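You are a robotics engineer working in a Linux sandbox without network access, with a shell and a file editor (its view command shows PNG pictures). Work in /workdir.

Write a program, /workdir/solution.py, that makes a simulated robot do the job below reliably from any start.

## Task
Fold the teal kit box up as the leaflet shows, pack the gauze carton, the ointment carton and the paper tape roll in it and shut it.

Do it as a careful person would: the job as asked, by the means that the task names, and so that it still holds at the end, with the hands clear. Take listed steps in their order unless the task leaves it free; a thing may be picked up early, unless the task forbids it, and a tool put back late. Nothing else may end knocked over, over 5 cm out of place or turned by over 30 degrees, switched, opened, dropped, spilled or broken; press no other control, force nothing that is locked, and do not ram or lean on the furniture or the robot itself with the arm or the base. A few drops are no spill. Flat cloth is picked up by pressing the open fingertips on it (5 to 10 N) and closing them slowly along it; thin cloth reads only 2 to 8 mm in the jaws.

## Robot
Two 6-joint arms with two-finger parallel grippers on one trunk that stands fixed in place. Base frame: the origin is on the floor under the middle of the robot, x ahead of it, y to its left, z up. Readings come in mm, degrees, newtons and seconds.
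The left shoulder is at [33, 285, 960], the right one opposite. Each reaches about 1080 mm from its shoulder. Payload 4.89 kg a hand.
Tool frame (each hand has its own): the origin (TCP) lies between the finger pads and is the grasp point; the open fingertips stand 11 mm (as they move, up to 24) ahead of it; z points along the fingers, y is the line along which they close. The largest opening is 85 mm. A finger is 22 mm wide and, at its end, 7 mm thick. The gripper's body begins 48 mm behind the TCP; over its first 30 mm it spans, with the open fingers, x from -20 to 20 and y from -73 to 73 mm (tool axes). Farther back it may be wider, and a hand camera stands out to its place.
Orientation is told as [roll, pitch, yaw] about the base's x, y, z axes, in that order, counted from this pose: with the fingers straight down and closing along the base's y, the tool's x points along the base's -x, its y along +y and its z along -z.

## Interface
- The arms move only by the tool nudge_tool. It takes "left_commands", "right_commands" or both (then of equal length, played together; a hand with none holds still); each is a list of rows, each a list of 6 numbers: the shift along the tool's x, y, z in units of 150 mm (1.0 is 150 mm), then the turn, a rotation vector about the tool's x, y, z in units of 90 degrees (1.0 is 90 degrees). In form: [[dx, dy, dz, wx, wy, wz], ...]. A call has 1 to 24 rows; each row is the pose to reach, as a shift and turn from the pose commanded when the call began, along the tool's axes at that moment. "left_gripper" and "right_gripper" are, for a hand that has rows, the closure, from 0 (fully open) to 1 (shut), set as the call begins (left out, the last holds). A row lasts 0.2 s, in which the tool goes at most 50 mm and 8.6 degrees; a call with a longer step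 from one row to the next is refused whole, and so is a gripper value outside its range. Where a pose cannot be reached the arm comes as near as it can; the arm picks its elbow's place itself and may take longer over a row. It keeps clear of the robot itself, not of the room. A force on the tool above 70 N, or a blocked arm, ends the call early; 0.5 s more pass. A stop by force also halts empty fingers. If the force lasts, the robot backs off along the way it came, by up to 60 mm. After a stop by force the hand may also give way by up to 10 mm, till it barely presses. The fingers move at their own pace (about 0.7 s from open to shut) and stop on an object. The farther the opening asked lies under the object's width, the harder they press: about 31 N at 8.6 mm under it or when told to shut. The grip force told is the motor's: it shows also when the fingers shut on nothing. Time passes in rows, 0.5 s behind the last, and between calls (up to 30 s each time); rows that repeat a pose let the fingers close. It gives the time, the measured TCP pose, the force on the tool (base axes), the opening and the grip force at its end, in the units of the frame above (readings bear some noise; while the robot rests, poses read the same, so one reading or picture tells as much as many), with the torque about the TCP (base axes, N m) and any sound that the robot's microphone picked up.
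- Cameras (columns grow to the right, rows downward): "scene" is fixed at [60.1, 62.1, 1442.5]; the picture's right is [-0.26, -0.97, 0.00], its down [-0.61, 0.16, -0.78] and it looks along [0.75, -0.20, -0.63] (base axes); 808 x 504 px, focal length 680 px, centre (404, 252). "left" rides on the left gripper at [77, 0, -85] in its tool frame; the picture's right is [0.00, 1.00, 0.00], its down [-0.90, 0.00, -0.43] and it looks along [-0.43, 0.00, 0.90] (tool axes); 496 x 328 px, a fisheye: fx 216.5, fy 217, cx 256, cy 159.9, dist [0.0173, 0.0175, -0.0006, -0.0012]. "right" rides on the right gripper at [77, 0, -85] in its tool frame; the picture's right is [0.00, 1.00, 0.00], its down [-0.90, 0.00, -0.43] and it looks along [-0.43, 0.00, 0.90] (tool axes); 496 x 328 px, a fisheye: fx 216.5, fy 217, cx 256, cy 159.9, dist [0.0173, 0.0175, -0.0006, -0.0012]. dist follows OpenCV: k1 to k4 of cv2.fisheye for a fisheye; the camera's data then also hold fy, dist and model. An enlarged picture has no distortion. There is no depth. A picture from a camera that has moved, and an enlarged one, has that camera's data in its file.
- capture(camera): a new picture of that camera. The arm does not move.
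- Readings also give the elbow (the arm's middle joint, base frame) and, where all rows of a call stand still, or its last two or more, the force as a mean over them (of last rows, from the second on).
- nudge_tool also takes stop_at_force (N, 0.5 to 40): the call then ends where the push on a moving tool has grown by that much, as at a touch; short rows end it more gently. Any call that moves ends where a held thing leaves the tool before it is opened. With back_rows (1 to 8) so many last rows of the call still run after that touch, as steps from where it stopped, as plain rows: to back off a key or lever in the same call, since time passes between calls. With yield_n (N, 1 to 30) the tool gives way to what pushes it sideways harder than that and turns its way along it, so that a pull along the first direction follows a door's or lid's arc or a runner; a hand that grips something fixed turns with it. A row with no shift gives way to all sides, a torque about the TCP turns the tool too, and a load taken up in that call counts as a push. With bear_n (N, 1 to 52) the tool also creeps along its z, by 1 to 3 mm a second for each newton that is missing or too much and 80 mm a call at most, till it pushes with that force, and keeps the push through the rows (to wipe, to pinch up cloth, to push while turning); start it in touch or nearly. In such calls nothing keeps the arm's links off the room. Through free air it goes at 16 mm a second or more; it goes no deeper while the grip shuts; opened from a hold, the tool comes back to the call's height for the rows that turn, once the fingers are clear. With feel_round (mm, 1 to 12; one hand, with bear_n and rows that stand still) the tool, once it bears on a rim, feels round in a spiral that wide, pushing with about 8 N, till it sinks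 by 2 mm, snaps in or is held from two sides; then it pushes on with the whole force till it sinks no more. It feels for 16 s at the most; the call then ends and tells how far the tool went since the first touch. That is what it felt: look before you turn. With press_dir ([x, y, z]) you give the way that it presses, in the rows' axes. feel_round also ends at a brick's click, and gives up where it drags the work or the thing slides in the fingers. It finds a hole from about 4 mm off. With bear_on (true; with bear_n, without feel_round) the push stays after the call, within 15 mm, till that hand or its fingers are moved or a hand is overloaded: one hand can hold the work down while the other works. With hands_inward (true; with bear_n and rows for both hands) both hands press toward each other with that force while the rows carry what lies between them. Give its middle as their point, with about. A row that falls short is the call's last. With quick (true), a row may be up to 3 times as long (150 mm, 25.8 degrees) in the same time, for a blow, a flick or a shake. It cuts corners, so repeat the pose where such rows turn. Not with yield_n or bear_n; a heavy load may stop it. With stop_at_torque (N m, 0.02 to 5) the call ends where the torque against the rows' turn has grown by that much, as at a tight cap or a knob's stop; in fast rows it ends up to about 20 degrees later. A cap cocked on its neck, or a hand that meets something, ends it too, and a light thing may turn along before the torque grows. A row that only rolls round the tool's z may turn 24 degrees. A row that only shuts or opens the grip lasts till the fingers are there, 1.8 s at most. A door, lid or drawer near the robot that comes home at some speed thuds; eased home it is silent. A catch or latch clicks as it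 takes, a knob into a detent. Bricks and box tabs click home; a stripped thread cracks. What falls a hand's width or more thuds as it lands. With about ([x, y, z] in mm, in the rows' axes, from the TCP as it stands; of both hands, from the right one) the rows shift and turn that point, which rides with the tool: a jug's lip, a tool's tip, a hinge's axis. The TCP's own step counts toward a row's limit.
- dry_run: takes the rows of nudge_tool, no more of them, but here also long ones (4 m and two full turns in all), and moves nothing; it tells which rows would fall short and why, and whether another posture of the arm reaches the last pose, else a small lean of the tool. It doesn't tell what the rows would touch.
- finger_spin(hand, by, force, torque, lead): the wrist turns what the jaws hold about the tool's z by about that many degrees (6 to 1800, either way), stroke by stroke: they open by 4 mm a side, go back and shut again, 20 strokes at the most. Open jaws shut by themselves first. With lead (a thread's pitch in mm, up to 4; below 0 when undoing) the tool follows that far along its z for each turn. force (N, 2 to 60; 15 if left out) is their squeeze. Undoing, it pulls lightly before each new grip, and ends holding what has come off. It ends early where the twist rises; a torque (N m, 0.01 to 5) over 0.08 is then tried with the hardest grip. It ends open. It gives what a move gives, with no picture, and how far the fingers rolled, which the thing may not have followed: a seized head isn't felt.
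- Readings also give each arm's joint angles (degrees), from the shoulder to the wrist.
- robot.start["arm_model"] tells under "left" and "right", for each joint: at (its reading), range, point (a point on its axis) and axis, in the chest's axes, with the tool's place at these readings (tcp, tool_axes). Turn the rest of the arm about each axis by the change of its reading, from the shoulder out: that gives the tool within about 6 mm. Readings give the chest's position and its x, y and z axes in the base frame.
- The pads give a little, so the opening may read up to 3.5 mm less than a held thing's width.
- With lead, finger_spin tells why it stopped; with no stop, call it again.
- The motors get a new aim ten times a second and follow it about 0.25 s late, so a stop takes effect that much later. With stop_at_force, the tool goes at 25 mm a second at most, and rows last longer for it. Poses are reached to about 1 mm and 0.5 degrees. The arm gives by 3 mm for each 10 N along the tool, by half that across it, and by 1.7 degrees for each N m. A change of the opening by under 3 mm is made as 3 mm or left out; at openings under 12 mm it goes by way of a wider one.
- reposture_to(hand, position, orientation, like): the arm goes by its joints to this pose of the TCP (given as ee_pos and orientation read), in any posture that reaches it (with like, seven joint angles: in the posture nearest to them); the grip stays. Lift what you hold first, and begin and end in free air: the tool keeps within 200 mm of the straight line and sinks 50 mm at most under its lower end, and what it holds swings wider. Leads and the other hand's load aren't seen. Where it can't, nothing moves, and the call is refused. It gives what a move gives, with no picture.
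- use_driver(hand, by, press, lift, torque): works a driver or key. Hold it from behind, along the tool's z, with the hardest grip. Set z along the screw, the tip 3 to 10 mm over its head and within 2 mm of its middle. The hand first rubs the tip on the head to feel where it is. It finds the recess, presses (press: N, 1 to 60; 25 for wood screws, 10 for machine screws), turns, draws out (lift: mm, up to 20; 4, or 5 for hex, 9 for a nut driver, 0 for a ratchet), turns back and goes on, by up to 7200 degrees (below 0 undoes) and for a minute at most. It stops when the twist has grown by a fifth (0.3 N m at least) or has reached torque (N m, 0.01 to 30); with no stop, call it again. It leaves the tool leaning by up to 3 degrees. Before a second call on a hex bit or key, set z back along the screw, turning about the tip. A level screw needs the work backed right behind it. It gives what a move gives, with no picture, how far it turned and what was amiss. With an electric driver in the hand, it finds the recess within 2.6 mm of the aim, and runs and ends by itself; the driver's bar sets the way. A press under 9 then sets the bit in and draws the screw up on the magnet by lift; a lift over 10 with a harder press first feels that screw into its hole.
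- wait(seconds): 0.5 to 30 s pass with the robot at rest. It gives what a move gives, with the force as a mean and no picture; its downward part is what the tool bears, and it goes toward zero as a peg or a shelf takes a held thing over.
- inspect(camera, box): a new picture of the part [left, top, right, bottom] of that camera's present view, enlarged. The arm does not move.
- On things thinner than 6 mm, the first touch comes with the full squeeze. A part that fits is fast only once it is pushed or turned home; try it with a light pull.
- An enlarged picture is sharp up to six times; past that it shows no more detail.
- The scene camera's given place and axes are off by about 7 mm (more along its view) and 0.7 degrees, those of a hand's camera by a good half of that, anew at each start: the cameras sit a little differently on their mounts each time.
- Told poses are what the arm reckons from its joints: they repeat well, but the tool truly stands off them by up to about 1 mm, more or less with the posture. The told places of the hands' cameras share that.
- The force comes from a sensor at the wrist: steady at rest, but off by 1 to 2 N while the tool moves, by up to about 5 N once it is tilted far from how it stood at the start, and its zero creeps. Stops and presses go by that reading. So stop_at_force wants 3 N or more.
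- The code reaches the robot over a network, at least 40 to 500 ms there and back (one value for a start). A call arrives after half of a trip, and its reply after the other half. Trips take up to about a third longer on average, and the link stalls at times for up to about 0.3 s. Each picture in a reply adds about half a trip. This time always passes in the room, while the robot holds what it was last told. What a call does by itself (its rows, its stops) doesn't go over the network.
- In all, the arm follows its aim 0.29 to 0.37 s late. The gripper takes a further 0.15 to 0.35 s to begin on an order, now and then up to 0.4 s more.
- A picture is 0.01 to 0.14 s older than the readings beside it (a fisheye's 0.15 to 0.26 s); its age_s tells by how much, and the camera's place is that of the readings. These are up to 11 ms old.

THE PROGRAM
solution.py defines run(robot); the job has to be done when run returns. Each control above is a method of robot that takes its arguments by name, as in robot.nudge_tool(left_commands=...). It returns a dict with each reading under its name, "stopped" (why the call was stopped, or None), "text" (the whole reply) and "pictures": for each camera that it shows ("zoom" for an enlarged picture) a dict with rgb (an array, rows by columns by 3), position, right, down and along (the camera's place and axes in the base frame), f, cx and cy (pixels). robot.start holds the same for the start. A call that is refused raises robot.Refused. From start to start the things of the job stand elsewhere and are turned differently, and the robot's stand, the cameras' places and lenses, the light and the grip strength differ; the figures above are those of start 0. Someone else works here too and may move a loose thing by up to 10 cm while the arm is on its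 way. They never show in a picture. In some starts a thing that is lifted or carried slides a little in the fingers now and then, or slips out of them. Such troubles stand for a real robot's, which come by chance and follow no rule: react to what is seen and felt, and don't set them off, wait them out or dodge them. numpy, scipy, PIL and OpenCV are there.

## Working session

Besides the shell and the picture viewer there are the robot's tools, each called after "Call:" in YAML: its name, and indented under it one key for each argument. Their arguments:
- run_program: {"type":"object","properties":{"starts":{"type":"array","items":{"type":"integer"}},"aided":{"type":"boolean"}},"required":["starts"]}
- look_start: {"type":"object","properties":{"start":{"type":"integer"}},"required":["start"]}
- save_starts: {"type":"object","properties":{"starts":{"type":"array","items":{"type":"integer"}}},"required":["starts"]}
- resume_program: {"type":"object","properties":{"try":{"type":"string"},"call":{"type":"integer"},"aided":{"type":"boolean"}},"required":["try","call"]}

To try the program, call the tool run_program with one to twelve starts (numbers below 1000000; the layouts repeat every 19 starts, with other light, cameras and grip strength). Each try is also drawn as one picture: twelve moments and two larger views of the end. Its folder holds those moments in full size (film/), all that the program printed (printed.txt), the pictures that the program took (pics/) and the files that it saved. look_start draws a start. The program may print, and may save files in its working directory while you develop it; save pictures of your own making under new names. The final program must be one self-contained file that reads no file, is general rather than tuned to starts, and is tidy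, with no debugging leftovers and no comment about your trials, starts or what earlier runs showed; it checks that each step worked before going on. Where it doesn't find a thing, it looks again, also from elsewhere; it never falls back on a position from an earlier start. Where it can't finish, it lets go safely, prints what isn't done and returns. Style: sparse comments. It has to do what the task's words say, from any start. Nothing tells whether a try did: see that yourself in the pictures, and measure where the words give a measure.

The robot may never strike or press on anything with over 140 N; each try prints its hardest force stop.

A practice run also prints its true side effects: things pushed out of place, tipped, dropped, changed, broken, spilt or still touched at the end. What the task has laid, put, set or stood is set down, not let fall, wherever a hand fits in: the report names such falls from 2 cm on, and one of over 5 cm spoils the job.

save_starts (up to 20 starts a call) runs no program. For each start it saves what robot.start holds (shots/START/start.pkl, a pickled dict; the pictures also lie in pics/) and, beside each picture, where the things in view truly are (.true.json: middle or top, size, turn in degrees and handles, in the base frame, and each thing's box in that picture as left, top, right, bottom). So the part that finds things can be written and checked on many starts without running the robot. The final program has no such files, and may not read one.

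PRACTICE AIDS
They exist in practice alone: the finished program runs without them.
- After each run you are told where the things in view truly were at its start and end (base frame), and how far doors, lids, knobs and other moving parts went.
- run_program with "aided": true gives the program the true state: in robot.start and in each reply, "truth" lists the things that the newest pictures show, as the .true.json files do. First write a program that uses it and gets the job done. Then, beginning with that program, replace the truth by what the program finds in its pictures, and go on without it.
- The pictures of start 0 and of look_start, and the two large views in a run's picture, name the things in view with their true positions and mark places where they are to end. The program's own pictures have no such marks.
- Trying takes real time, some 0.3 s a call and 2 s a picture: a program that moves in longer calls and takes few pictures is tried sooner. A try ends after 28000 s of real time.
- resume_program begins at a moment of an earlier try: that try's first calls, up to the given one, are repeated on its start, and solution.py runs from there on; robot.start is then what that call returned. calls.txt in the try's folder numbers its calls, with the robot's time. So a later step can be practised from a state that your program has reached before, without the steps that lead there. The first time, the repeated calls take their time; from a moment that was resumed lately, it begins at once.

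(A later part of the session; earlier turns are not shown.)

```bash
cd /workdir; export OMP_NUM_THREADS=1; grep -n "def plan_shift" -A135 sol/p8_job.py | sed -n 1,180p | cut -c1-140 | sed 's/^[0-9]*[-:]//' | sed -n 1,125p
```

```text
    def plan_shift(self, name, T, places, blocks):
        """The easiest way to take an item to one of the places: its grasp, the hand, and the two parts of the move.
        None where it cannot be grasped at all."""
        pose, walls, best, reached = self.items[name], self.walls(but=name), (NEVER, None), False
        tall = higher_than(8, moved_blocks(np.linalg.inv(pose) @ self.box.T, card(self.box.angles, WALLS)))
        for grasp in grasps(name):
            cost = abs(grasp.lean) / 8
            if cost >= best[0]:
                continue
            take, put = grasp.taking(tall), grasp.putting(places, blocks)
            for hand in HANDS:
                taken = choose(pose, walls, take, hands=[hand])
                placed = choose(T, walls[:4] if blocks else walls, put, hands=[hand]) if taken[1] else taken
                total, reached = cost + taken[0] + placed[0], reached or taken[1]
                if total < best[0]:
                    best = total, (grasp, hand, (take, taken[2]), (put, placed[2]))
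        if reached and best[1] is None:
            raise NoWay(f'the arms cannot bring the {name} there')
        return best[1]

    def draw_near(self, name):
        """Drags an item that cannot be grasped where it lies some way toward a free place."""
        rig, place = self.rig, self.items[name][:3, 3]
        way = apply(self.table, self.free_places(name, [self.box.T])[0][:3]) - place
        way = unit(way * [1, 1, 0]) * np.clip(np.linalg.norm(way), 40, 110)
        T = frame(rot(heading(place - ARM_BASE * [1, np.sign(place[1]), 1]) * Z), place)
        ways = pull_ways(name, way @ T[:3, :3])
        _, hand, choice, _ = choose(T, self.walls(but=name), ways)
        if hand is None:
            raise NoWay(f'the {name} is out of reach')
        above, touch, along = (in_room(T, stage)[0] for stage in ways.make(*choice))
        rig.travel({hand: above}, self.obstacles(), {hand: 0})
        depth = self.press({hand: touch}, force=7)[hand]
        rig.move({hand: shifted(along, -depth * Z)}, step=6, rest=1)
        self.lift_off([hand])
        self.items[name] = shifted(self.items[name], way)
        self.sight(name)

    def draw_free(self, name):
        """Drags an item that lies on the box, too near to its walls for the fingers, toward the open middle."""
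        place = (np.linalg.inv(self.box.T) @ self.items[name])[:3, 3]
        way = ((0, 10 if place[1] < 74 else 165, 0) - place) * [1, 1, 0]
        way = unit(way) * min(np.linalg.norm(way), 45)
        top = (*place[:2], 2 * SKIN + SIZES[name][2], 0)
        hand, (_, touch, along) = self.approach(press_ways([top], card(self.box.angles), strokes=[frame(p=way)]))
        depth = self.press({hand: touch[0]}, force=6)[hand]
        self.rig.move({hand: shifted(along[0], -depth * Z)}, step=5, rest=1)
        self.lift_off([hand])
        self.locate()
        self.sight(name)

    def topple(self, name):
        """Pushes an item that has fallen onto a wall off its top. Tells whether it was there and has moved."""
        before, balls = self.items[name], item_balls(name)
        pose = np.linalg.inv(self.box.T) @ before
        walls = higher_than(20, card(self.box.angles | {'back': 0, 'lid': 0}, WALLS))
        middles = apply(pose, balls[:, :3])
        room = np.array([clearance(middles[:, None], balls[:1, 3], [wall]) for wall in walls])
        if room.min(initial=0) > -4:
            return False
        nearest = room.min(1).argmin()
        F, half = walls[nearest]
        way = unit(F[:3, 2] * [1, 1, 0]) * np.sign(F[:3, 2] @ (pose[:3, 3] - F[:3, 3]))
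        start = (*(middles[room[nearest] < -2].mean(0) - 60 * way)[:2], F[2, 3] + np.abs(F[2, :3]) @ half + 3, 0)
        hand, (_, down, along) = self.approach(press_ways([start], walls, most=20, strokes=[frame(p=85 * way)]))
        self.rig.move({hand: [*down, *along]}, step=5, stop_at_force=6)
        self.lift_off([hand])
        self.locate()
        self.sight(name)
        return gap(before, self.items[name])[0] > 6

    def shift_item(self, name, places, blocks=()):
        """Picks an item up and sets it down at one of the places (x, y, z, yaw, cost). These are in the table's axes,
        or in the box's where there are blocks to keep clear of."""
        rig = self.rig

        def axes():
            return self.box.T if blocks else self.table

        for _ in range(8):
            if self.topple(name):
                continue
            plan = self.plan_shift(name, axes(), places, blocks)
            if plan is None:
                if blocks and self.packed(name):
                    return
                (self.draw_free if name in self.lying_on(*FLOORS) else self.draw_near)(name)
                continue
            grasp, hand, (take, taking), (put, putting) = plan
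            before = self.items[name]
            rig.travel({hand: in_room(before, take.make(*taking)[0][0])}, self.obstacles(), {hand: take.opening})
            arrived = rig.target[hand]
            self.sight(name)
            if max(gap(before, self.items[name])) > 12 or max(gap(arrived, rig.target[hand])) > 1:
                continue
            before, (above, down, up) = self.items[name], put.make(*putting)
            try:
                self.take(hand, grasp, *(in_room(before, stage) for stage in take.make(*taking)[1:]))
                self.items[name] = None
                rig.travel({hand: in_room(axes(), above[0])}, self.obstacles(), step=25)
                if blocks:
                    self.confirm()
                    rig.travel({hand: in_room(axes(), above[0])}, self.obstacles(), step=25)
                self.put(hand, grasp, in_room(axes(), down), in_room(axes(), up))
            except Slipped:
                self.items[name] = frame(before[:3, :3], [*rig.pose(hand)[:2, 3], before[2, 3]])
                rig.load[hand] = ()
                rig.grip(hand, max(rig.opening[hand], grasp.width + 12))
                self.lift_off([hand])
                self.locate()
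                self.sight(name)
                continue
            except Failed:
                self.items[name] = before
                raise
            self.items[name] = in_room(axes(), frame(rot(putting[3] * Z), putting[:3]))
            self.locate()
            return self.sight(name)
        raise Failed(f'the {name} could not be moved')

    def take(self, hand, grasp, down, up):
        rig = self.rig
        rig.move({hand: down[:2]}, step=15, rest=1)
        if rig.move({hand: down[2]}, step=5, stop_at_force=6):
            raise Slipped('the fingers met something on their way down')
```

```bash
cd /workdir && ls sol && wc -l sol/*.py && cat sol/p8_job.py
```

```text
d_hooks.py
p1_geom.py
p2_arm.py
p3_view.py
p4_room.py
p5_rig.py
p6_ways.py
p7_bench.py
p8_job.py
   128 sol/d_hooks.py
   196 sol/p1_geom.py
   131 sol/p2_arm.py
   252 sol/p3_view.py
   160 sol/p4_room.py
   284 sol/p5_rig.py
   436 sol/p6_ways.py
   246 sol/p7_bench.py
   626 sol/p8_job.py
  2459 total
# ---------------------------------------------------------------- the job

# How far a crease is bent at first, and the least angle at which it should come to rest.
BENDS = {'far side': 160, 'near side': 157, 'far wing': 172, 'near wing': 169,
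         'flap': 112, 'front': 90, 'top': 97, 'back': 90}
EAR_BEND = 156
ENOUGH = {'side': 84, 'ear': 87, 'front': 35, 'top': 35, 'back': 20, 'wing': 89, 'flap': 50}
SPRING = 0.6  # the share of a bend that stays after it has been held for a while
EARS = ('far front ear', 'near front ear', 'far back ear', 'near back ear')
TRAY_STEPS = ('far side', 'near side', *EARS, 'front', 'top', 'inner')
LID_STEPS = ('back', 'far wing', 'near wing', 'flap')
STEPS = (*TRAY_STEPS, *LID_STEPS, 'lid')
AT_REST = {'side': 90, 'ear': 93, 'front': 45, 'top': 50, 'inner': 97, 'back': 34, 'wing': 98, 'flap': 60, 'lid': 92}
LID_FLAT = {'back': 4, 'lid': 0}
SPRUNG = [dict(front=front, top=top, inner=share * top)
          for front in (0, 15, 28, 40, 46, 52) for top in (0, 15, 30, 40, 50, 60, 75) for share in (0.05, 0.3, 0.9)]
AJAR = [dict(back=back, lid=lid, flap=60 if lid < 85 else 87)
        for back in range(4, 90, 7) for lid in range(1, 95, 7) if lid < back + 25]
TRAY_PLACES = {
    GAUZE: [(x, y, 2 * SKIN, yaw, 0) for x in (-38, -30) for y in (-20, -10) for yaw in range(0, 360, 90)],
    OINTMENT: [(x, y, 2 * SKIN, yaw, abs(x) / 20) for x in (-22, -8, 8, 22) for y in (44, 48) for yaw in (0, 180)],
    TAPE: [(x, y, 2 * SKIN, yaw, 40 * (x < 30 or y > 0)) for x in (-40, -15, 10, 32, 40, 48)
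           for y in (-26, -18, -10, 15, 40) for yaw in range(0, 360, 30)],
}


def kind(name):
    return name.split()[-1]


def ways_for(name, angles, bend=None):
    """The ways of the working and of the helping hand for the step that folds this panel."""
    bend = bend or BENDS.get(name, EAR_BEND)
    x, y = np.sign(PANELS[name].corners[0, :2])
    if name == 'lid':
        return shut_ways(angles), guide_ways(angles)
    if name != 'back':
        angles = angles | {'back': 0, 'lid': 0}
    if name in ('top', 'inner'):
        holding = press_ways(on_card((0, 25, 0), (0, 42, 1)), swept(angles | {'top': 80}, 'front', 90))
        return top_ways(angles) if name == 'top' else roll_ways(angles), holding
    if kind(name) in ('side', 'wing'):
        y = 0 if kind(name) == 'side' else 204
        worker = flip_ways(angles, name, bend, y)
        if x < 0 and angles[name] < 45:
            return worker, seesaw_ways(angles, name, bend, y)
        spots = (0, y, 0), (-20 * x, y, 1)
    elif kind(name) == 'ear':
        worker, spots = ear_ways(angles, name, bend), ((-10 * x, -20 * y, 0), (-35 * x, -35 * y, 1.5))
    else:
        worker = lift_ways(angles, name, bend)
        spots = ((0, 215, 0), (-10, 190, 1)) if name == 'flap' else ((10, 5 * y, 0), (0, -22 * y, 1))
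    return worker, press_ways(on_card(*spots), swept(angles, name, bend))


def after(name, angle=None):
    """How the hinges that a step moves stand after it, when its panel comes to rest at this or the usual angle."""
    angle = AT_REST[kind(name)] if angle is None else angle
    pushed_back = min(0, 3.3 * (83 - angle))
    more = {'side': dict.fromkeys(family(name)[1:], pushed_back),
            'top': {'front': 50, 'inner': 2},
            'inner': dict.fromkeys(('front', 'near side', 'far side', *EARS[:2]), 90) | {'top': 83},
            'lid': {'back': 88, 'flap': 87}}
    return {name: angle} | more.get(kind(name), {})


class Job(Bench):
    def __init__(self, robot):
        super().__init__(robot)
        self.stations, self.coming = {}, []
        self.bends = BENDS | dict.fromkeys(EARS, EAR_BEND)

    def station(self, along, direction):
        """The box's pose at a place along the table's edge, with its lid away from the robot or toward it."""
        return self.table @ frame(np.diag([1, direction, 1]), (-EDGE, along, 0))

    def direction(self, T):
        return np.sign(T[:3, 1] @ self.table[:3, 1])

    def along(self, T):
        return apply(np.linalg.inv(self.table), T[:3, 3])[1]

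    def places(self):
        return np.arange(self.ends[0] + 100, self.ends[1] - 180, 22.0)

    def step_costs(self, name, angles, direction):
        """How hard a step is at and around each of the places."""
        ways, walls, places = ways_for(name, angles), self.walls()[:4], self.places()
        costs = np.full(len(places), NEVER)
        for k, along in enumerate(places):
            T = self.station(along, direction)
            low, high = np.sort(apply(np.linalg.inv(self.table) @ T, [-177 * Y, 300 * Y])[:, 1])
            if low > self.ends[0] - 50 and high < self.ends[1] - 15:
                costs[k] = choose(T, walls, *ways, keep=40)[0] + 2 * len(self.in_the_way([T]))
        if costs.min() >= NEVER:
            raise NoWay(f'no place on the table suits the step for the {name}')
        padded = np.pad(np.minimum(costs, costs.min() + 100), 1, constant_values=costs.min() + 100)
        return np.convolve(padded, [0.3, 0.4, 0.3], 'valid') + NEVER * (costs >= NEVER)

    def plan_stations(self):
        """For each step, the place along the edge where the arms do it easily, with few moves in between."""
        places = self.places()
        moving = 14 * (places[:, None] != places) + np.abs(places[:, None] - places) / 60
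        totals, angles, choices = np.abs(places - self.along(self.box.T)) / 60, Box(np.eye(4)).angles, []
        for name in STEPS:
            direction = self.direction(self.box.T) if name in TRAY_STEPS else 1
            choices.append((name, direction, (totals + moving).argmin(1)))
            totals = (totals + moving).min(1) + self.step_costs(name, angles, direction)
            angles = angles | after(name) | (LID_FLAT if name in LID_STEPS else {})
        best = totals.argmin()
        for name, direction, came_from in reversed(choices):
            self.stations[name], best = self.station(places[best], direction), came_from[best]
        stops = [self.box.T] + [self.stations[name] for name in STEPS]
        self.coming = [T for start, goal in zip(stops, stops[1:]) if not np.allclose(start, goal)
                       for T in self.way_between(start, goal)]

    def change_station(self, name):
        """Picks another place for a step that the arms cannot do where the box is."""
        direction, away = self.direction(self.stations[name]), np.abs(self.places() - self.along(self.box.T))
        costs = self.step_costs(name, self.box.angles, direction) + away / 60 + 30 * (away < 30)
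        self.stations[name] = self.station(self.places()[costs.argmin()], direction)

    def way_between(self, start, goal):
        """The box's poses from one place to another; it turns round with its lid toward the leaflet."""
        inverse, middle = np.linalg.inv(self.table), 113 * Y
        first, last = inverse @ start, inverse @ goal
        turn = wrap(heading(first[:3, 1]) - heading(last[:3, 1]) - 60) + 60
        inward = apply(inverse, self.leaflet[:3, 3])[0] + 235 + EDGE
        poses = []
        for t in np.linspace(0, 1, 8 + int(abs(turn) / 10))[1:]:
            bulge = np.sin(np.radians((1 - t) * turn)) - (1 - t) * np.sin(np.radians(turn))
            place = (1 - t) * apply(first, middle) + t * apply(last, middle) + inward * bulge * X
            poses.append(self.table @ frame(rot((1 - t) * turn * Z) @ last[:3, :3], place) @ frame(p=-middle))
        return poses

    def room_at(self, points, poses):
        """How far points of the table stay from the flat blank at these poses."""
        blocks = [b for T in poses for b in moved_blocks(T, card({}))]
        return clearance(np.asarray(points)[:, None], np.zeros(1), blocks)

    def in_the_way(self, poses, margin=30.0):
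        inside = self.lying_on('base') if self.is_rolled() else ()
        return [name for name, pose in self.seen().items() if name not in inside
                and self.room_at(apply(pose, item_balls(name)[:, :3] * [1, 1, 0]), poses).min() < 10 + margin]

    def clear_way(self, poses):
        """Sets aside the items that the box would meet at these poses."""
        for name in self.in_the_way(poses, margin=15):
            self.sight(name)
            if name in self.in_the_way(poses, margin=15):
                self.shift_item(name, self.free_places(name, poses + self.coming))

    def is_at(self, goal, across, along):
        """Whether the box is that near to this pose, across the table's edge and along it."""
        marks = [(0, -130, 0), (0, 290, 0)]
        off = (apply(self.box.T, marks) - apply(goal, marks)) @ self.table[:3, :2]
        return (np.abs(off) < (across, along)).all()

    def slide(self, goal):
        """Brings the box to this pose, unless it is near enough."""
        if np.linalg.det(goal @ self.box.T) < 0:
            self.box = self.box.mirrored()
        if self.is_at(goal, 7, 16):
            return
        for _ in range(12):
            poses = self.way_between(self.box.T, goal)
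            self.clear_way(poses)
            if self.is_rolled():
                self.carry(poses)
            else:
                self.drag(goal)
            if self.is_at(goal, 4.5, 12):
                return
        raise Failed('the box could not be slid to its place')

    def drag(self, goal):
        """Slides the blank toward this pose with a finger on its base and one on its lid."""
        distance, angle = gap(self.box.T, goal)
        share = min(1.1, 110 / max(distance, 1), 22 / max(angle, 1))
        strokes = [blend(np.eye(4), np.linalg.inv(self.box.T) @ goal, t * share) for t in np.linspace(0, 1, 6)[1:]]
        ways = []
        for y, inward in ((-40, 40), (232, -40)):
            spots = [(x, y + d, abs(x) / 15 + abs(d) / 15) for x in (0, -35, -70) for d in (0, inward)
                     if apply(np.linalg.inv(self.table) @ self.box.T, (x, y + d, 0))[0] < -20]
            if not spots:
                raise NoWay('the blank hangs too far over the edge')
            ways.append(press_ways(on_card(*spots[:2]), card(self.box.angles), strokes=strokes))
        first, first_stages, second, second_stages = self.approach(*ways)
        stages = {first: first_stages, second: second_stages}
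        depths = self.press({h: s[1][0] for h, s in stages.items()}, force=10)
        self.rig.move({h: [shifted(pose, -depths[h] * Z) for pose in s[2]] for h, s in stages.items()}, step=8, rest=2)
        self.lift_off(HANDS)
        self.update(self.box.T @ blend(np.eye(4), strokes[-1], 0.9))
        self.locate()

    def carry(self, poses):
        """Slides the tray by its front wall through these poses, or through the first of them that are in reach."""
        rig = self.rig
        for count in (len(poses), len(poses) * 2 // 3, len(poses) // 3):
            motions = [np.linalg.inv(self.box.T) @ T for T in poses[:count]]
            ways = carry_ways(motions)
            if choose(self.box.T, self.walls(), ways)[1]:
                break
        hand, (_, down, way) = self.approach(ways)
        rig.move({hand: down}, step=14, rest=2)
        rig.grip(hand, 4)
        rig.move({hand: way}, step=12, turn=4, rest=2)
        rig.grip(hand, 35)
        self.lift_off([hand])
        self.update(self.box.T @ motions[-1])
        self.locate()

    def stands(self, name):
        angles = self.box.angles
        return angles[name] + (angles['inner'] if name == 'top' else 0) >= ENOUGH[kind(name)]

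    def crease(self, name):
        """Bends a panel past its angle and holds it there, so that it springs back to where it should stand."""
        if not self.stands(name):
            self.fold(name, self.bends[name], hold=10)
            missing = AT_REST[kind(name)] - self.box.angles[name]
            if 0 < missing < 20:
                self.bends[name] = min(self.bends[name] + min(missing / SPRING, 8), 174)
        return self.stands(name)

    def raise_wall(self, name):
        if not self.stands(name):
            self.fold(name, self.bends[name])
        return self.stands(name)

    def fold(self, name, bend, hold=0):
        """One hand holds the box down while the other bends a panel and lets it go again."""
        rig, angles = self.rig, self.box.angles
        ways = ways_for(name, angles, bend)
        worker, (_, outside, start, up, back, out), helper, stages = self.approach(*ways)
        hinges = [*after(name), 'back'] if name in LID_STEPS else list(after(name))
        guesses = [after(name, a) for a in np.arange(angles[name], AT_REST[kind(name)] + 12, 4)]
        self.doubts = hinges, SPRUNG if name in family('front') else guesses
        if ways[1].opening:
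            _, down, tilted, flat, off = stages
            rig.move({helper: down}, rest=1)
            rig.move({helper: tilted, worker: outside}, turn=3, rest=1)
            rig.move({worker: start}, step=8, rest=1)
            rig.move({helper: flat}, turn=3, rest=1)
        else:
            self.press({helper: stages[1][0]})
            rig.move({worker: outside}, step=18, rest=1)
            rig.move({worker: start})
            off = stages[0]
        rig.move({worker: up}, step=6, rest=1)
        if hold:
            rig.wait(hold)
        rig.move({worker: back})
        rig.move({worker: out}, step=15)
        rig.move({helper: off}, step=15, rest=2)
        rig.trail = []
        self.update(self.box.T, after(name))
        self.locate()

    def lay_lid_flat(self):
        """The wings and the flap can only be worked on a lid that lies on the table."""
        if self.lid_height() > 22:
            holding = press_ways(on_card((0, -10, 0), (0, 15, 1)), card(self.box.angles))
            worker, (above, down), helper, stages = self.approach(lower_ways(self.box.angles), holding)
            self.doubts = ['back', 'lid'], sweep('back', range(0, 41, 4))
            self.press({helper: stages[1][0]})
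            self.rig.move({worker: [*down, shifted(down[-1], -2 * Z)]}, step=8, rest=1)
            self.rig.wait(8)
            self.rig.move({worker: above}, step=15)
            self.lift_off([helper])
            self.update(self.box.T, LID_FLAT)
            self.locate()
        return self.lid_height() < 30

    def lid_height(self):
        return apply(panel_frame('lid', self.box.angles), 204 * Y)[2]

    def roll_over(self):
        """Rolls the inner wall over the ears and presses its tabs into their slots."""
        rig = self.rig
        if not (self.stands('front') and self.stands('top')):
            self.fold_panel('front')
            self.fold_panel('top')
            self.slide(self.stations['inner'])
        if not self.is_rolled():
            worker, (_, upright, down, out), helper, stages = self.approach(*ways_for('inner', self.box.angles))
< truncated lines 307-322 >
...lf.approach(pressing)
                self.doubts = (), SPRUNG
                self.press({hand: touch[0]}, force)
                self.lift_off([hand])
                self.locate()
        return self.is_rolled()

    def is_rolled(self):
        return self.box.angles['front'] > 80 and self.box.angles['inner'] > 70

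    def free_places(self, name, poses):
        """Places on the table, in its axes, that are well clear of the box at these poses and of the other things."""
        spots = grid(np.arange(-470, -50, 30), np.arange(self.ends[0] + 70, self.ends[1] - 70, 30), [0])
        points = apply(self.table, spots)
        reach = np.min([np.linalg.norm((points - ARM_BASE * MIRROR[h])[:, :2], axis=1) for h in HANDS], 0)
        room = np.minimum(self.room_at(points, poses) - 30,
                          clearance(points[:, None] + 5 * Z, np.zeros(1), self.walls(but=name))) - SIZES[name][0] / 2
        costs = (strain(room - 10, 70) + np.maximum(reach - 780, 0) / 10
                 + np.linalg.norm(points - self.items[name][:3, 3], axis=1) / 100)
        if costs.min() >= NEVER:
            raise NoWay(f'there is no free place for the {name}')
        return [(*spots[k], yaw, costs[k]) for k in np.argsort(costs)[:16] if costs[k] < NEVER
                for yaw in range(0, 360, 30)]

    def plan_shift(self, name, T, places, blocks):
        """The easiest way to take an item to one of the places: its grasp, the hand, and the two parts of the move.
        None where it cannot be grasped at all."""
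        pose, walls, best, reached = self.items[name], self.walls(but=name), (NEVER, None), False
        tall = higher_than(8, moved_blocks(np.linalg.inv(pose) @ self.box.T, card(self.box.angles, WALLS)))
        for grasp in grasps(name):
            cost = abs(grasp.lean) / 8
            if cost >= best[0]:
                continue
            take, put = grasp.taking(tall), grasp.putting(places, blocks)
            for hand in HANDS:
                taken = choose(pose, walls, take, hands=[hand])
                placed = choose(T, walls[:4] if blocks else walls, put, hands=[hand]) if taken[1] else taken
                total, reached = cost + taken[0] + placed[0], reached or taken[1]
                if total < best[0]:
                    best = total, (grasp, hand, (take, taken[2]), (put, placed[2]))
        if reached and best[1] is None:
            raise NoWay(f'the arms cannot bring the {name} there')
        return best[1]

    def draw_near(self, name):
        """Drags an item that cannot be grasped where it lies some way toward a free place."""
        rig, place = self.rig, self.items[name][:3, 3]
        way = apply(self.table, self.free_places(name, [self.box.T])[0][:3]) - place
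        way = unit(way * [1, 1, 0]) * np.clip(np.linalg.norm(way), 40, 110)
        T = frame(rot(heading(place - ARM_BASE * [1, np.sign(place[1]), 1]) * Z), place)
        ways = pull_ways(name, way @ T[:3, :3])
        _, hand, choice, _ = choose(T, self.walls(but=name), ways)
        if hand is None:
            raise NoWay(f'the {name} is out of reach')
        above, touch, along = (in_room(T, stage)[0] for stage in ways.make(*choice))
        rig.travel({hand: above}, self.obstacles(), {hand: 0})
        depth = self.press({hand: touch}, force=7)[hand]
        rig.move({hand: shifted(along, -depth * Z)}, step=6, rest=1)
        self.lift_off([hand])
        self.items[name] = shifted(self.items[name], way)
        self.sight(name)

    def draw_free(self, name):
        """Drags an item that lies on the box, too near to its walls for the fingers, toward the open middle."""
        place = (np.linalg.inv(self.box.T) @ self.items[name])[:3, 3]
        way = ((0, 10 if place[1] < 74 else 165, 0) - place) * [1, 1, 0]
        way = unit(way) * min(np.linalg.norm(way), 45)
        top = (*place[:2], 2 * SKIN + SIZES[name][2], 0)
        hand, (_, touch, along) = self.approach(press_ways([top], card(self.box.angles), strokes=[frame(p=way)]))
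        depth = self.press({hand: touch[0]}, force=6)[hand]
        self.rig.move({hand: shifted(along[0], -depth * Z)}, step=5, rest=1)
        self.lift_off([hand])
        self.locate()
        self.sight(name)

    def topple(self, name):
        """Pushes an item that has fallen onto a wall off its top. Tells whether it was there and has moved."""
        before, balls = self.items[name], item_balls(name)
        pose = np.linalg.inv(self.box.T) @ before
        walls = higher_than(20, card(self.box.angles | {'back': 0, 'lid': 0}, WALLS))
        middles = apply(pose, balls[:, :3])
        room = np.array([clearance(middles[:, None], balls[:1, 3], [wall]) for wall in walls])
        if room.min(initial=0) > -4:
            return False
        nearest = room.min(1).argmin()
        F, half = walls[nearest]
        way = unit(F[:3, 2] * [1, 1, 0]) * np.sign(F[:3, 2] @ (pose[:3, 3] - F[:3, 3]))
        start = (*(middles[room[nearest] < -2].mean(0) - 60 * way)[:2], F[2, 3] + np.abs(F[2, :3]) @ half + 3, 0)
        hand, (_, down, along) = self.approach(press_ways([start], walls, most=20, strokes=[frame(p=85 * way)]))
        self.rig.move({hand: [*down, *along]}, step=5, stop_at_force=6)
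        self.lift_off([hand])
        self.locate()
        self.sight(name)
        return gap(before, self.items[name])[0] > 6

    def shift_item(self, name, places, blocks=()):
        """Picks an item up and sets it down at one of the places (x, y, z, yaw, cost). These are in the table's axes,
        or in the box's where there are blocks to keep clear of."""
        rig = self.rig

        def axes():
            return self.box.T if blocks else self.table

        for _ in range(8):
            if self.topple(name):
                continue
            plan = self.plan_shift(name, axes(), places, blocks)
            if plan is None:
                if blocks and self.packed(name):
                    return
                (self.draw_free if name in self.lying_on(*FLOORS) else self.draw_near)(name)
                continue
            grasp, hand, (take, taking), (put, putting) = plan
            before = self.items[name]
            rig.travel({hand: in_room(before, take.make(*taking)[0][0])}, self.obstacles(), {hand: take.opening})
            arrived = rig.target[hand]
            self.sight(name)
            if max(gap(before, self.items[name])) > 12 or max(gap(arrived, rig.target[hand])) > 1:
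                continue
            before, (above, down, up) = self.items[name], put.make(*putting)
            try:
                self.take(hand, grasp, *(in_room(before, stage) for stage in take.make(*taking)[1:]))
                self.items[name] = None
                rig.travel({hand: in_room(axes(), above[0])}, self.obstacles(), step=25)
                if blocks:
                    self.confirm()
                    rig.travel({hand: in_room(axes(), above[0])}, self.obstacles(), step=25)
                self.put(hand, grasp, in_room(axes(), down), in_room(axes(), up))
            except Slipped:
                self.items[name] = frame(before[:3, :3], [*rig.pose(hand)[:2, 3], before[2, 3]])
                rig.load[hand] = ()
                rig.grip(hand, max(rig.opening[hand], grasp.width + 12))
                self.lift_off([hand])
                self.locate()
                self.sight(name)
                continue
            except Failed:
                self.items[name] = before
                raise
            self.items[name] = in_room(axes(), frame(rot(putting[3] * Z), putting[:3]))
            self.locate()
            return self.sight(name)
        raise Failed(f'the {name} could not be moved')

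    def take(self, hand, grasp, down, up):
        rig = self.rig
        rig.move({hand: down[:2]}, step=15, rest=1)
        if rig.move({hand: down[2]}, step=5, stop_at_force=6):
            raise Slipped('the fingers met something on their way down')
        for opening in np.arange(grasp.width + 5.5, grasp.width - 10, -GRIP_STEP):
            rig.grip(hand, opening)
            if rig.squeeze(hand) > FELT and opening < grasp.width:
                break
        if rig.width(hand) > grasp.width + 3.5:
            raise Slipped('the fingers hold something too wide')
        rig.load[hand] = grasp.load
        rig.move({hand: up}, step=10, rest=2)
        rig.check_grip(hand)

    def put(self, hand, grasp, down, up):
        rig = self.rig
        rig.check_grip(hand)
        if not rig.move({hand: down[1]}, step=5, stop_at_force=6):
            rig.move({hand: shifted(down[2], -1.5 * Z)}, step=2.5, stop_at_force=4)
        if rig.pose(hand)[2, 3] > down[2][2, 3] + 14:
            raise Failed(f'the {grasp.name} met something on its way down')
        rig.load[hand] = ()
        rig.grip(hand, grasp.width + 8)
        rig.trail = []
        rig.move({hand: up}, step=12, rest=2)
        rig.trail = []

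    def packed(self, name):
        """Whether an item lies in the tray, clear of the places that the lid's wings and flap will take."""
        rim = apply(np.linalg.inv(self.box.T) @ self.items[name], item_balls(name)[:, :3])
        return (np.abs(rim[:, 0]).max() + 10 < 80) and rim[:, 1].min() - 10 > -58 and rim[:, 1].max() + 10 < 72

    def pack(self, name):
        if self.items[name] is None:
            self.sight(name)
        if not self.packed(name):
            others = [item_block(n, np.linalg.inv(self.box.T) @ pose, 1)
                      for n, pose in self.seen().items() if n != name]
            blocks = others + card(self.box.angles, WALLS)
            try:
                self.shift_item(name, TRAY_PLACES[name], blocks)
            except NoWay:
                self.rig.draw_back()
                lid = [(x, 190, 2 * SKIN, yaw, 0) for x in (-20, 0, 20) for yaw in range(0, 360, 30)]
                self.shift_item(name, lid, blocks)
        return self.packed(name)

    def shut(self):
        if not self.is_shut():
            self.swing_lid()
        return self.stays_shut()

    def swing_lid(self):
        """Swings the lid over and tucks its flap in behind the front wall."""
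        rig = self.rig
        ways = ways_for('lid', self.box.angles)
        pusher, (_, under, up, over, flap_in, home, out), guide, (_, hold, leaning, upright, off) = self.approach(*ways)
        self.doubts = ['lid', 'back'], AJAR
        depth = self.press({guide: hold[0]})[guide]
        leaning, upright = ([shifted(pose, -depth * Z) for pose in stage] for stage in (leaning, upright))
        rig.move({pusher: under[0]}, step=18, rest=1)
        rig.move({pusher: under[1]})
        rig.move({pusher: up}, step=12)
        rig.move({pusher: over, guide: leaning}, rest=1)
        rig.move({pusher: flap_in, guide: upright}, step=4, turn=3, rest=1)
        rig.move({guide: off}, step=6)
        rig.move({pusher: home}, step=4, rest=2)
        rig.move({pusher: out}, step=6, rest=2)
        rig.trail = []
        self.update(self.box.T, after('lid'))
        self.locate()

    def is_shut(self):
        return self.box.angles['back'] > 80 and self.box.angles['back'] + self.box.angles['lid'] > 175

    def stays_shut(self):
        """A lid that seems to be ajar gets a second look, from several sides."""
        if not self.is_shut():
            self.doubts = ['lid', 'back'], AJAR
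            self.locate(thorough=True)
        return self.is_shut()

    def push_in(self):
        """Pushes the shut box all the way onto the table."""
        distance = self.overhang() + 25
        if distance > 15:
            hand, (_, down, way, off) = self.approach(push_ways(distance))
            self.rig.move({hand: down}, step=15, rest=1)
            self.rig.move({hand: way}, step=6, rest=1)
            self.rig.move({hand: off})
            self.lift_off([hand])
            self.update(self.box.T @ frame(p=-distance * X))
            self.doubts = ['lid'], sweep('lid', range(50, 86, 7))
            self.locate()
        return self.overhang() < 0

    def overhang(self):
        return apply(np.linalg.inv(self.table), self.box.corners(['base']))[:, 0].max()

    def persist(self, action, *names, station=None):
        """Tries a step till it has worked. After trouble the hands draw back and the box is looked for again."""
        trouble, self.shunned = None, []
        for _ in range(6):
            try:
                self.chosen = []
                if trouble:
                    self.rig.draw_back()
                    self.locate()
                if station and isinstance(trouble, NoWay):
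                    self.change_station(station)
                trouble = None
                if station:
                    self.slide(self.stations[station])
                if action(*names):
                    return
            except Failed as error:
                trouble = error
                self.shunned += self.chosen
                self.note_trouble(error)
        raise trouble or Failed('it did not come out as it should')

    def note_trouble(self, error):
        pass

    def prepare(self):
        self.survey()
        self.plan_stations()
        self.persist(lambda: self.clear_way(self.coming) or True)

    def fold_panel(self, name):
        if name == 'inner':
            self.persist(self.roll_over, station=name)
        elif name in ('front', 'top', 'back'):
            self.persist(self.raise_wall, name, station=name)
        else:
            self.persist(self.crease, name, station=name)
        if name in LID_STEPS:
            self.persist(self.lay_lid_flat)

    def put_in(self, name):
        self.persist(self.pack, name, station='lid')

    def close(self):
        for name in SIZES:
            self.sight(name)
            self.put_in(name)
        if not all(map(self.packed, SIZES)):
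            raise Failed('not all items lie in the tray')
        self.persist(self.shut, station='lid')
        self.persist(self.push_in)
        if not self.stays_shut():
            raise Failed('the lid has come up again')

    def let_go(self):
        """Takes both hands well clear of the box."""
        self.rig.draw_back()
        if self.leaflet is not None:
            self.park(HANDS)


def run(robot):
    job = Job(robot)
    steps = [('finding the things', job.prepare)]
    steps += [(f'folding the {name} panel', job.fold_panel, name) for name in STEPS[:-1]]
    steps += [(f'packing the {name}', job.put_in, name) for name in SIZES]
    steps += [('shutting the box', job.close)]
    try:
        while steps:
            _, action, *names = steps[0]
            action(*names)
            steps.pop(0)
        print('The box is folded, packed and shut.')
    except (Failed, robot.Refused) as trouble:
        print(f"Stopped: {trouble}. Not done: {', '.join(step[0] for step in steps)}.")
    try:
        job.let_go()
    except (Failed, robot.Refused) as trouble:
        print(f'The hands could not go to rest: {trouble}.')
```

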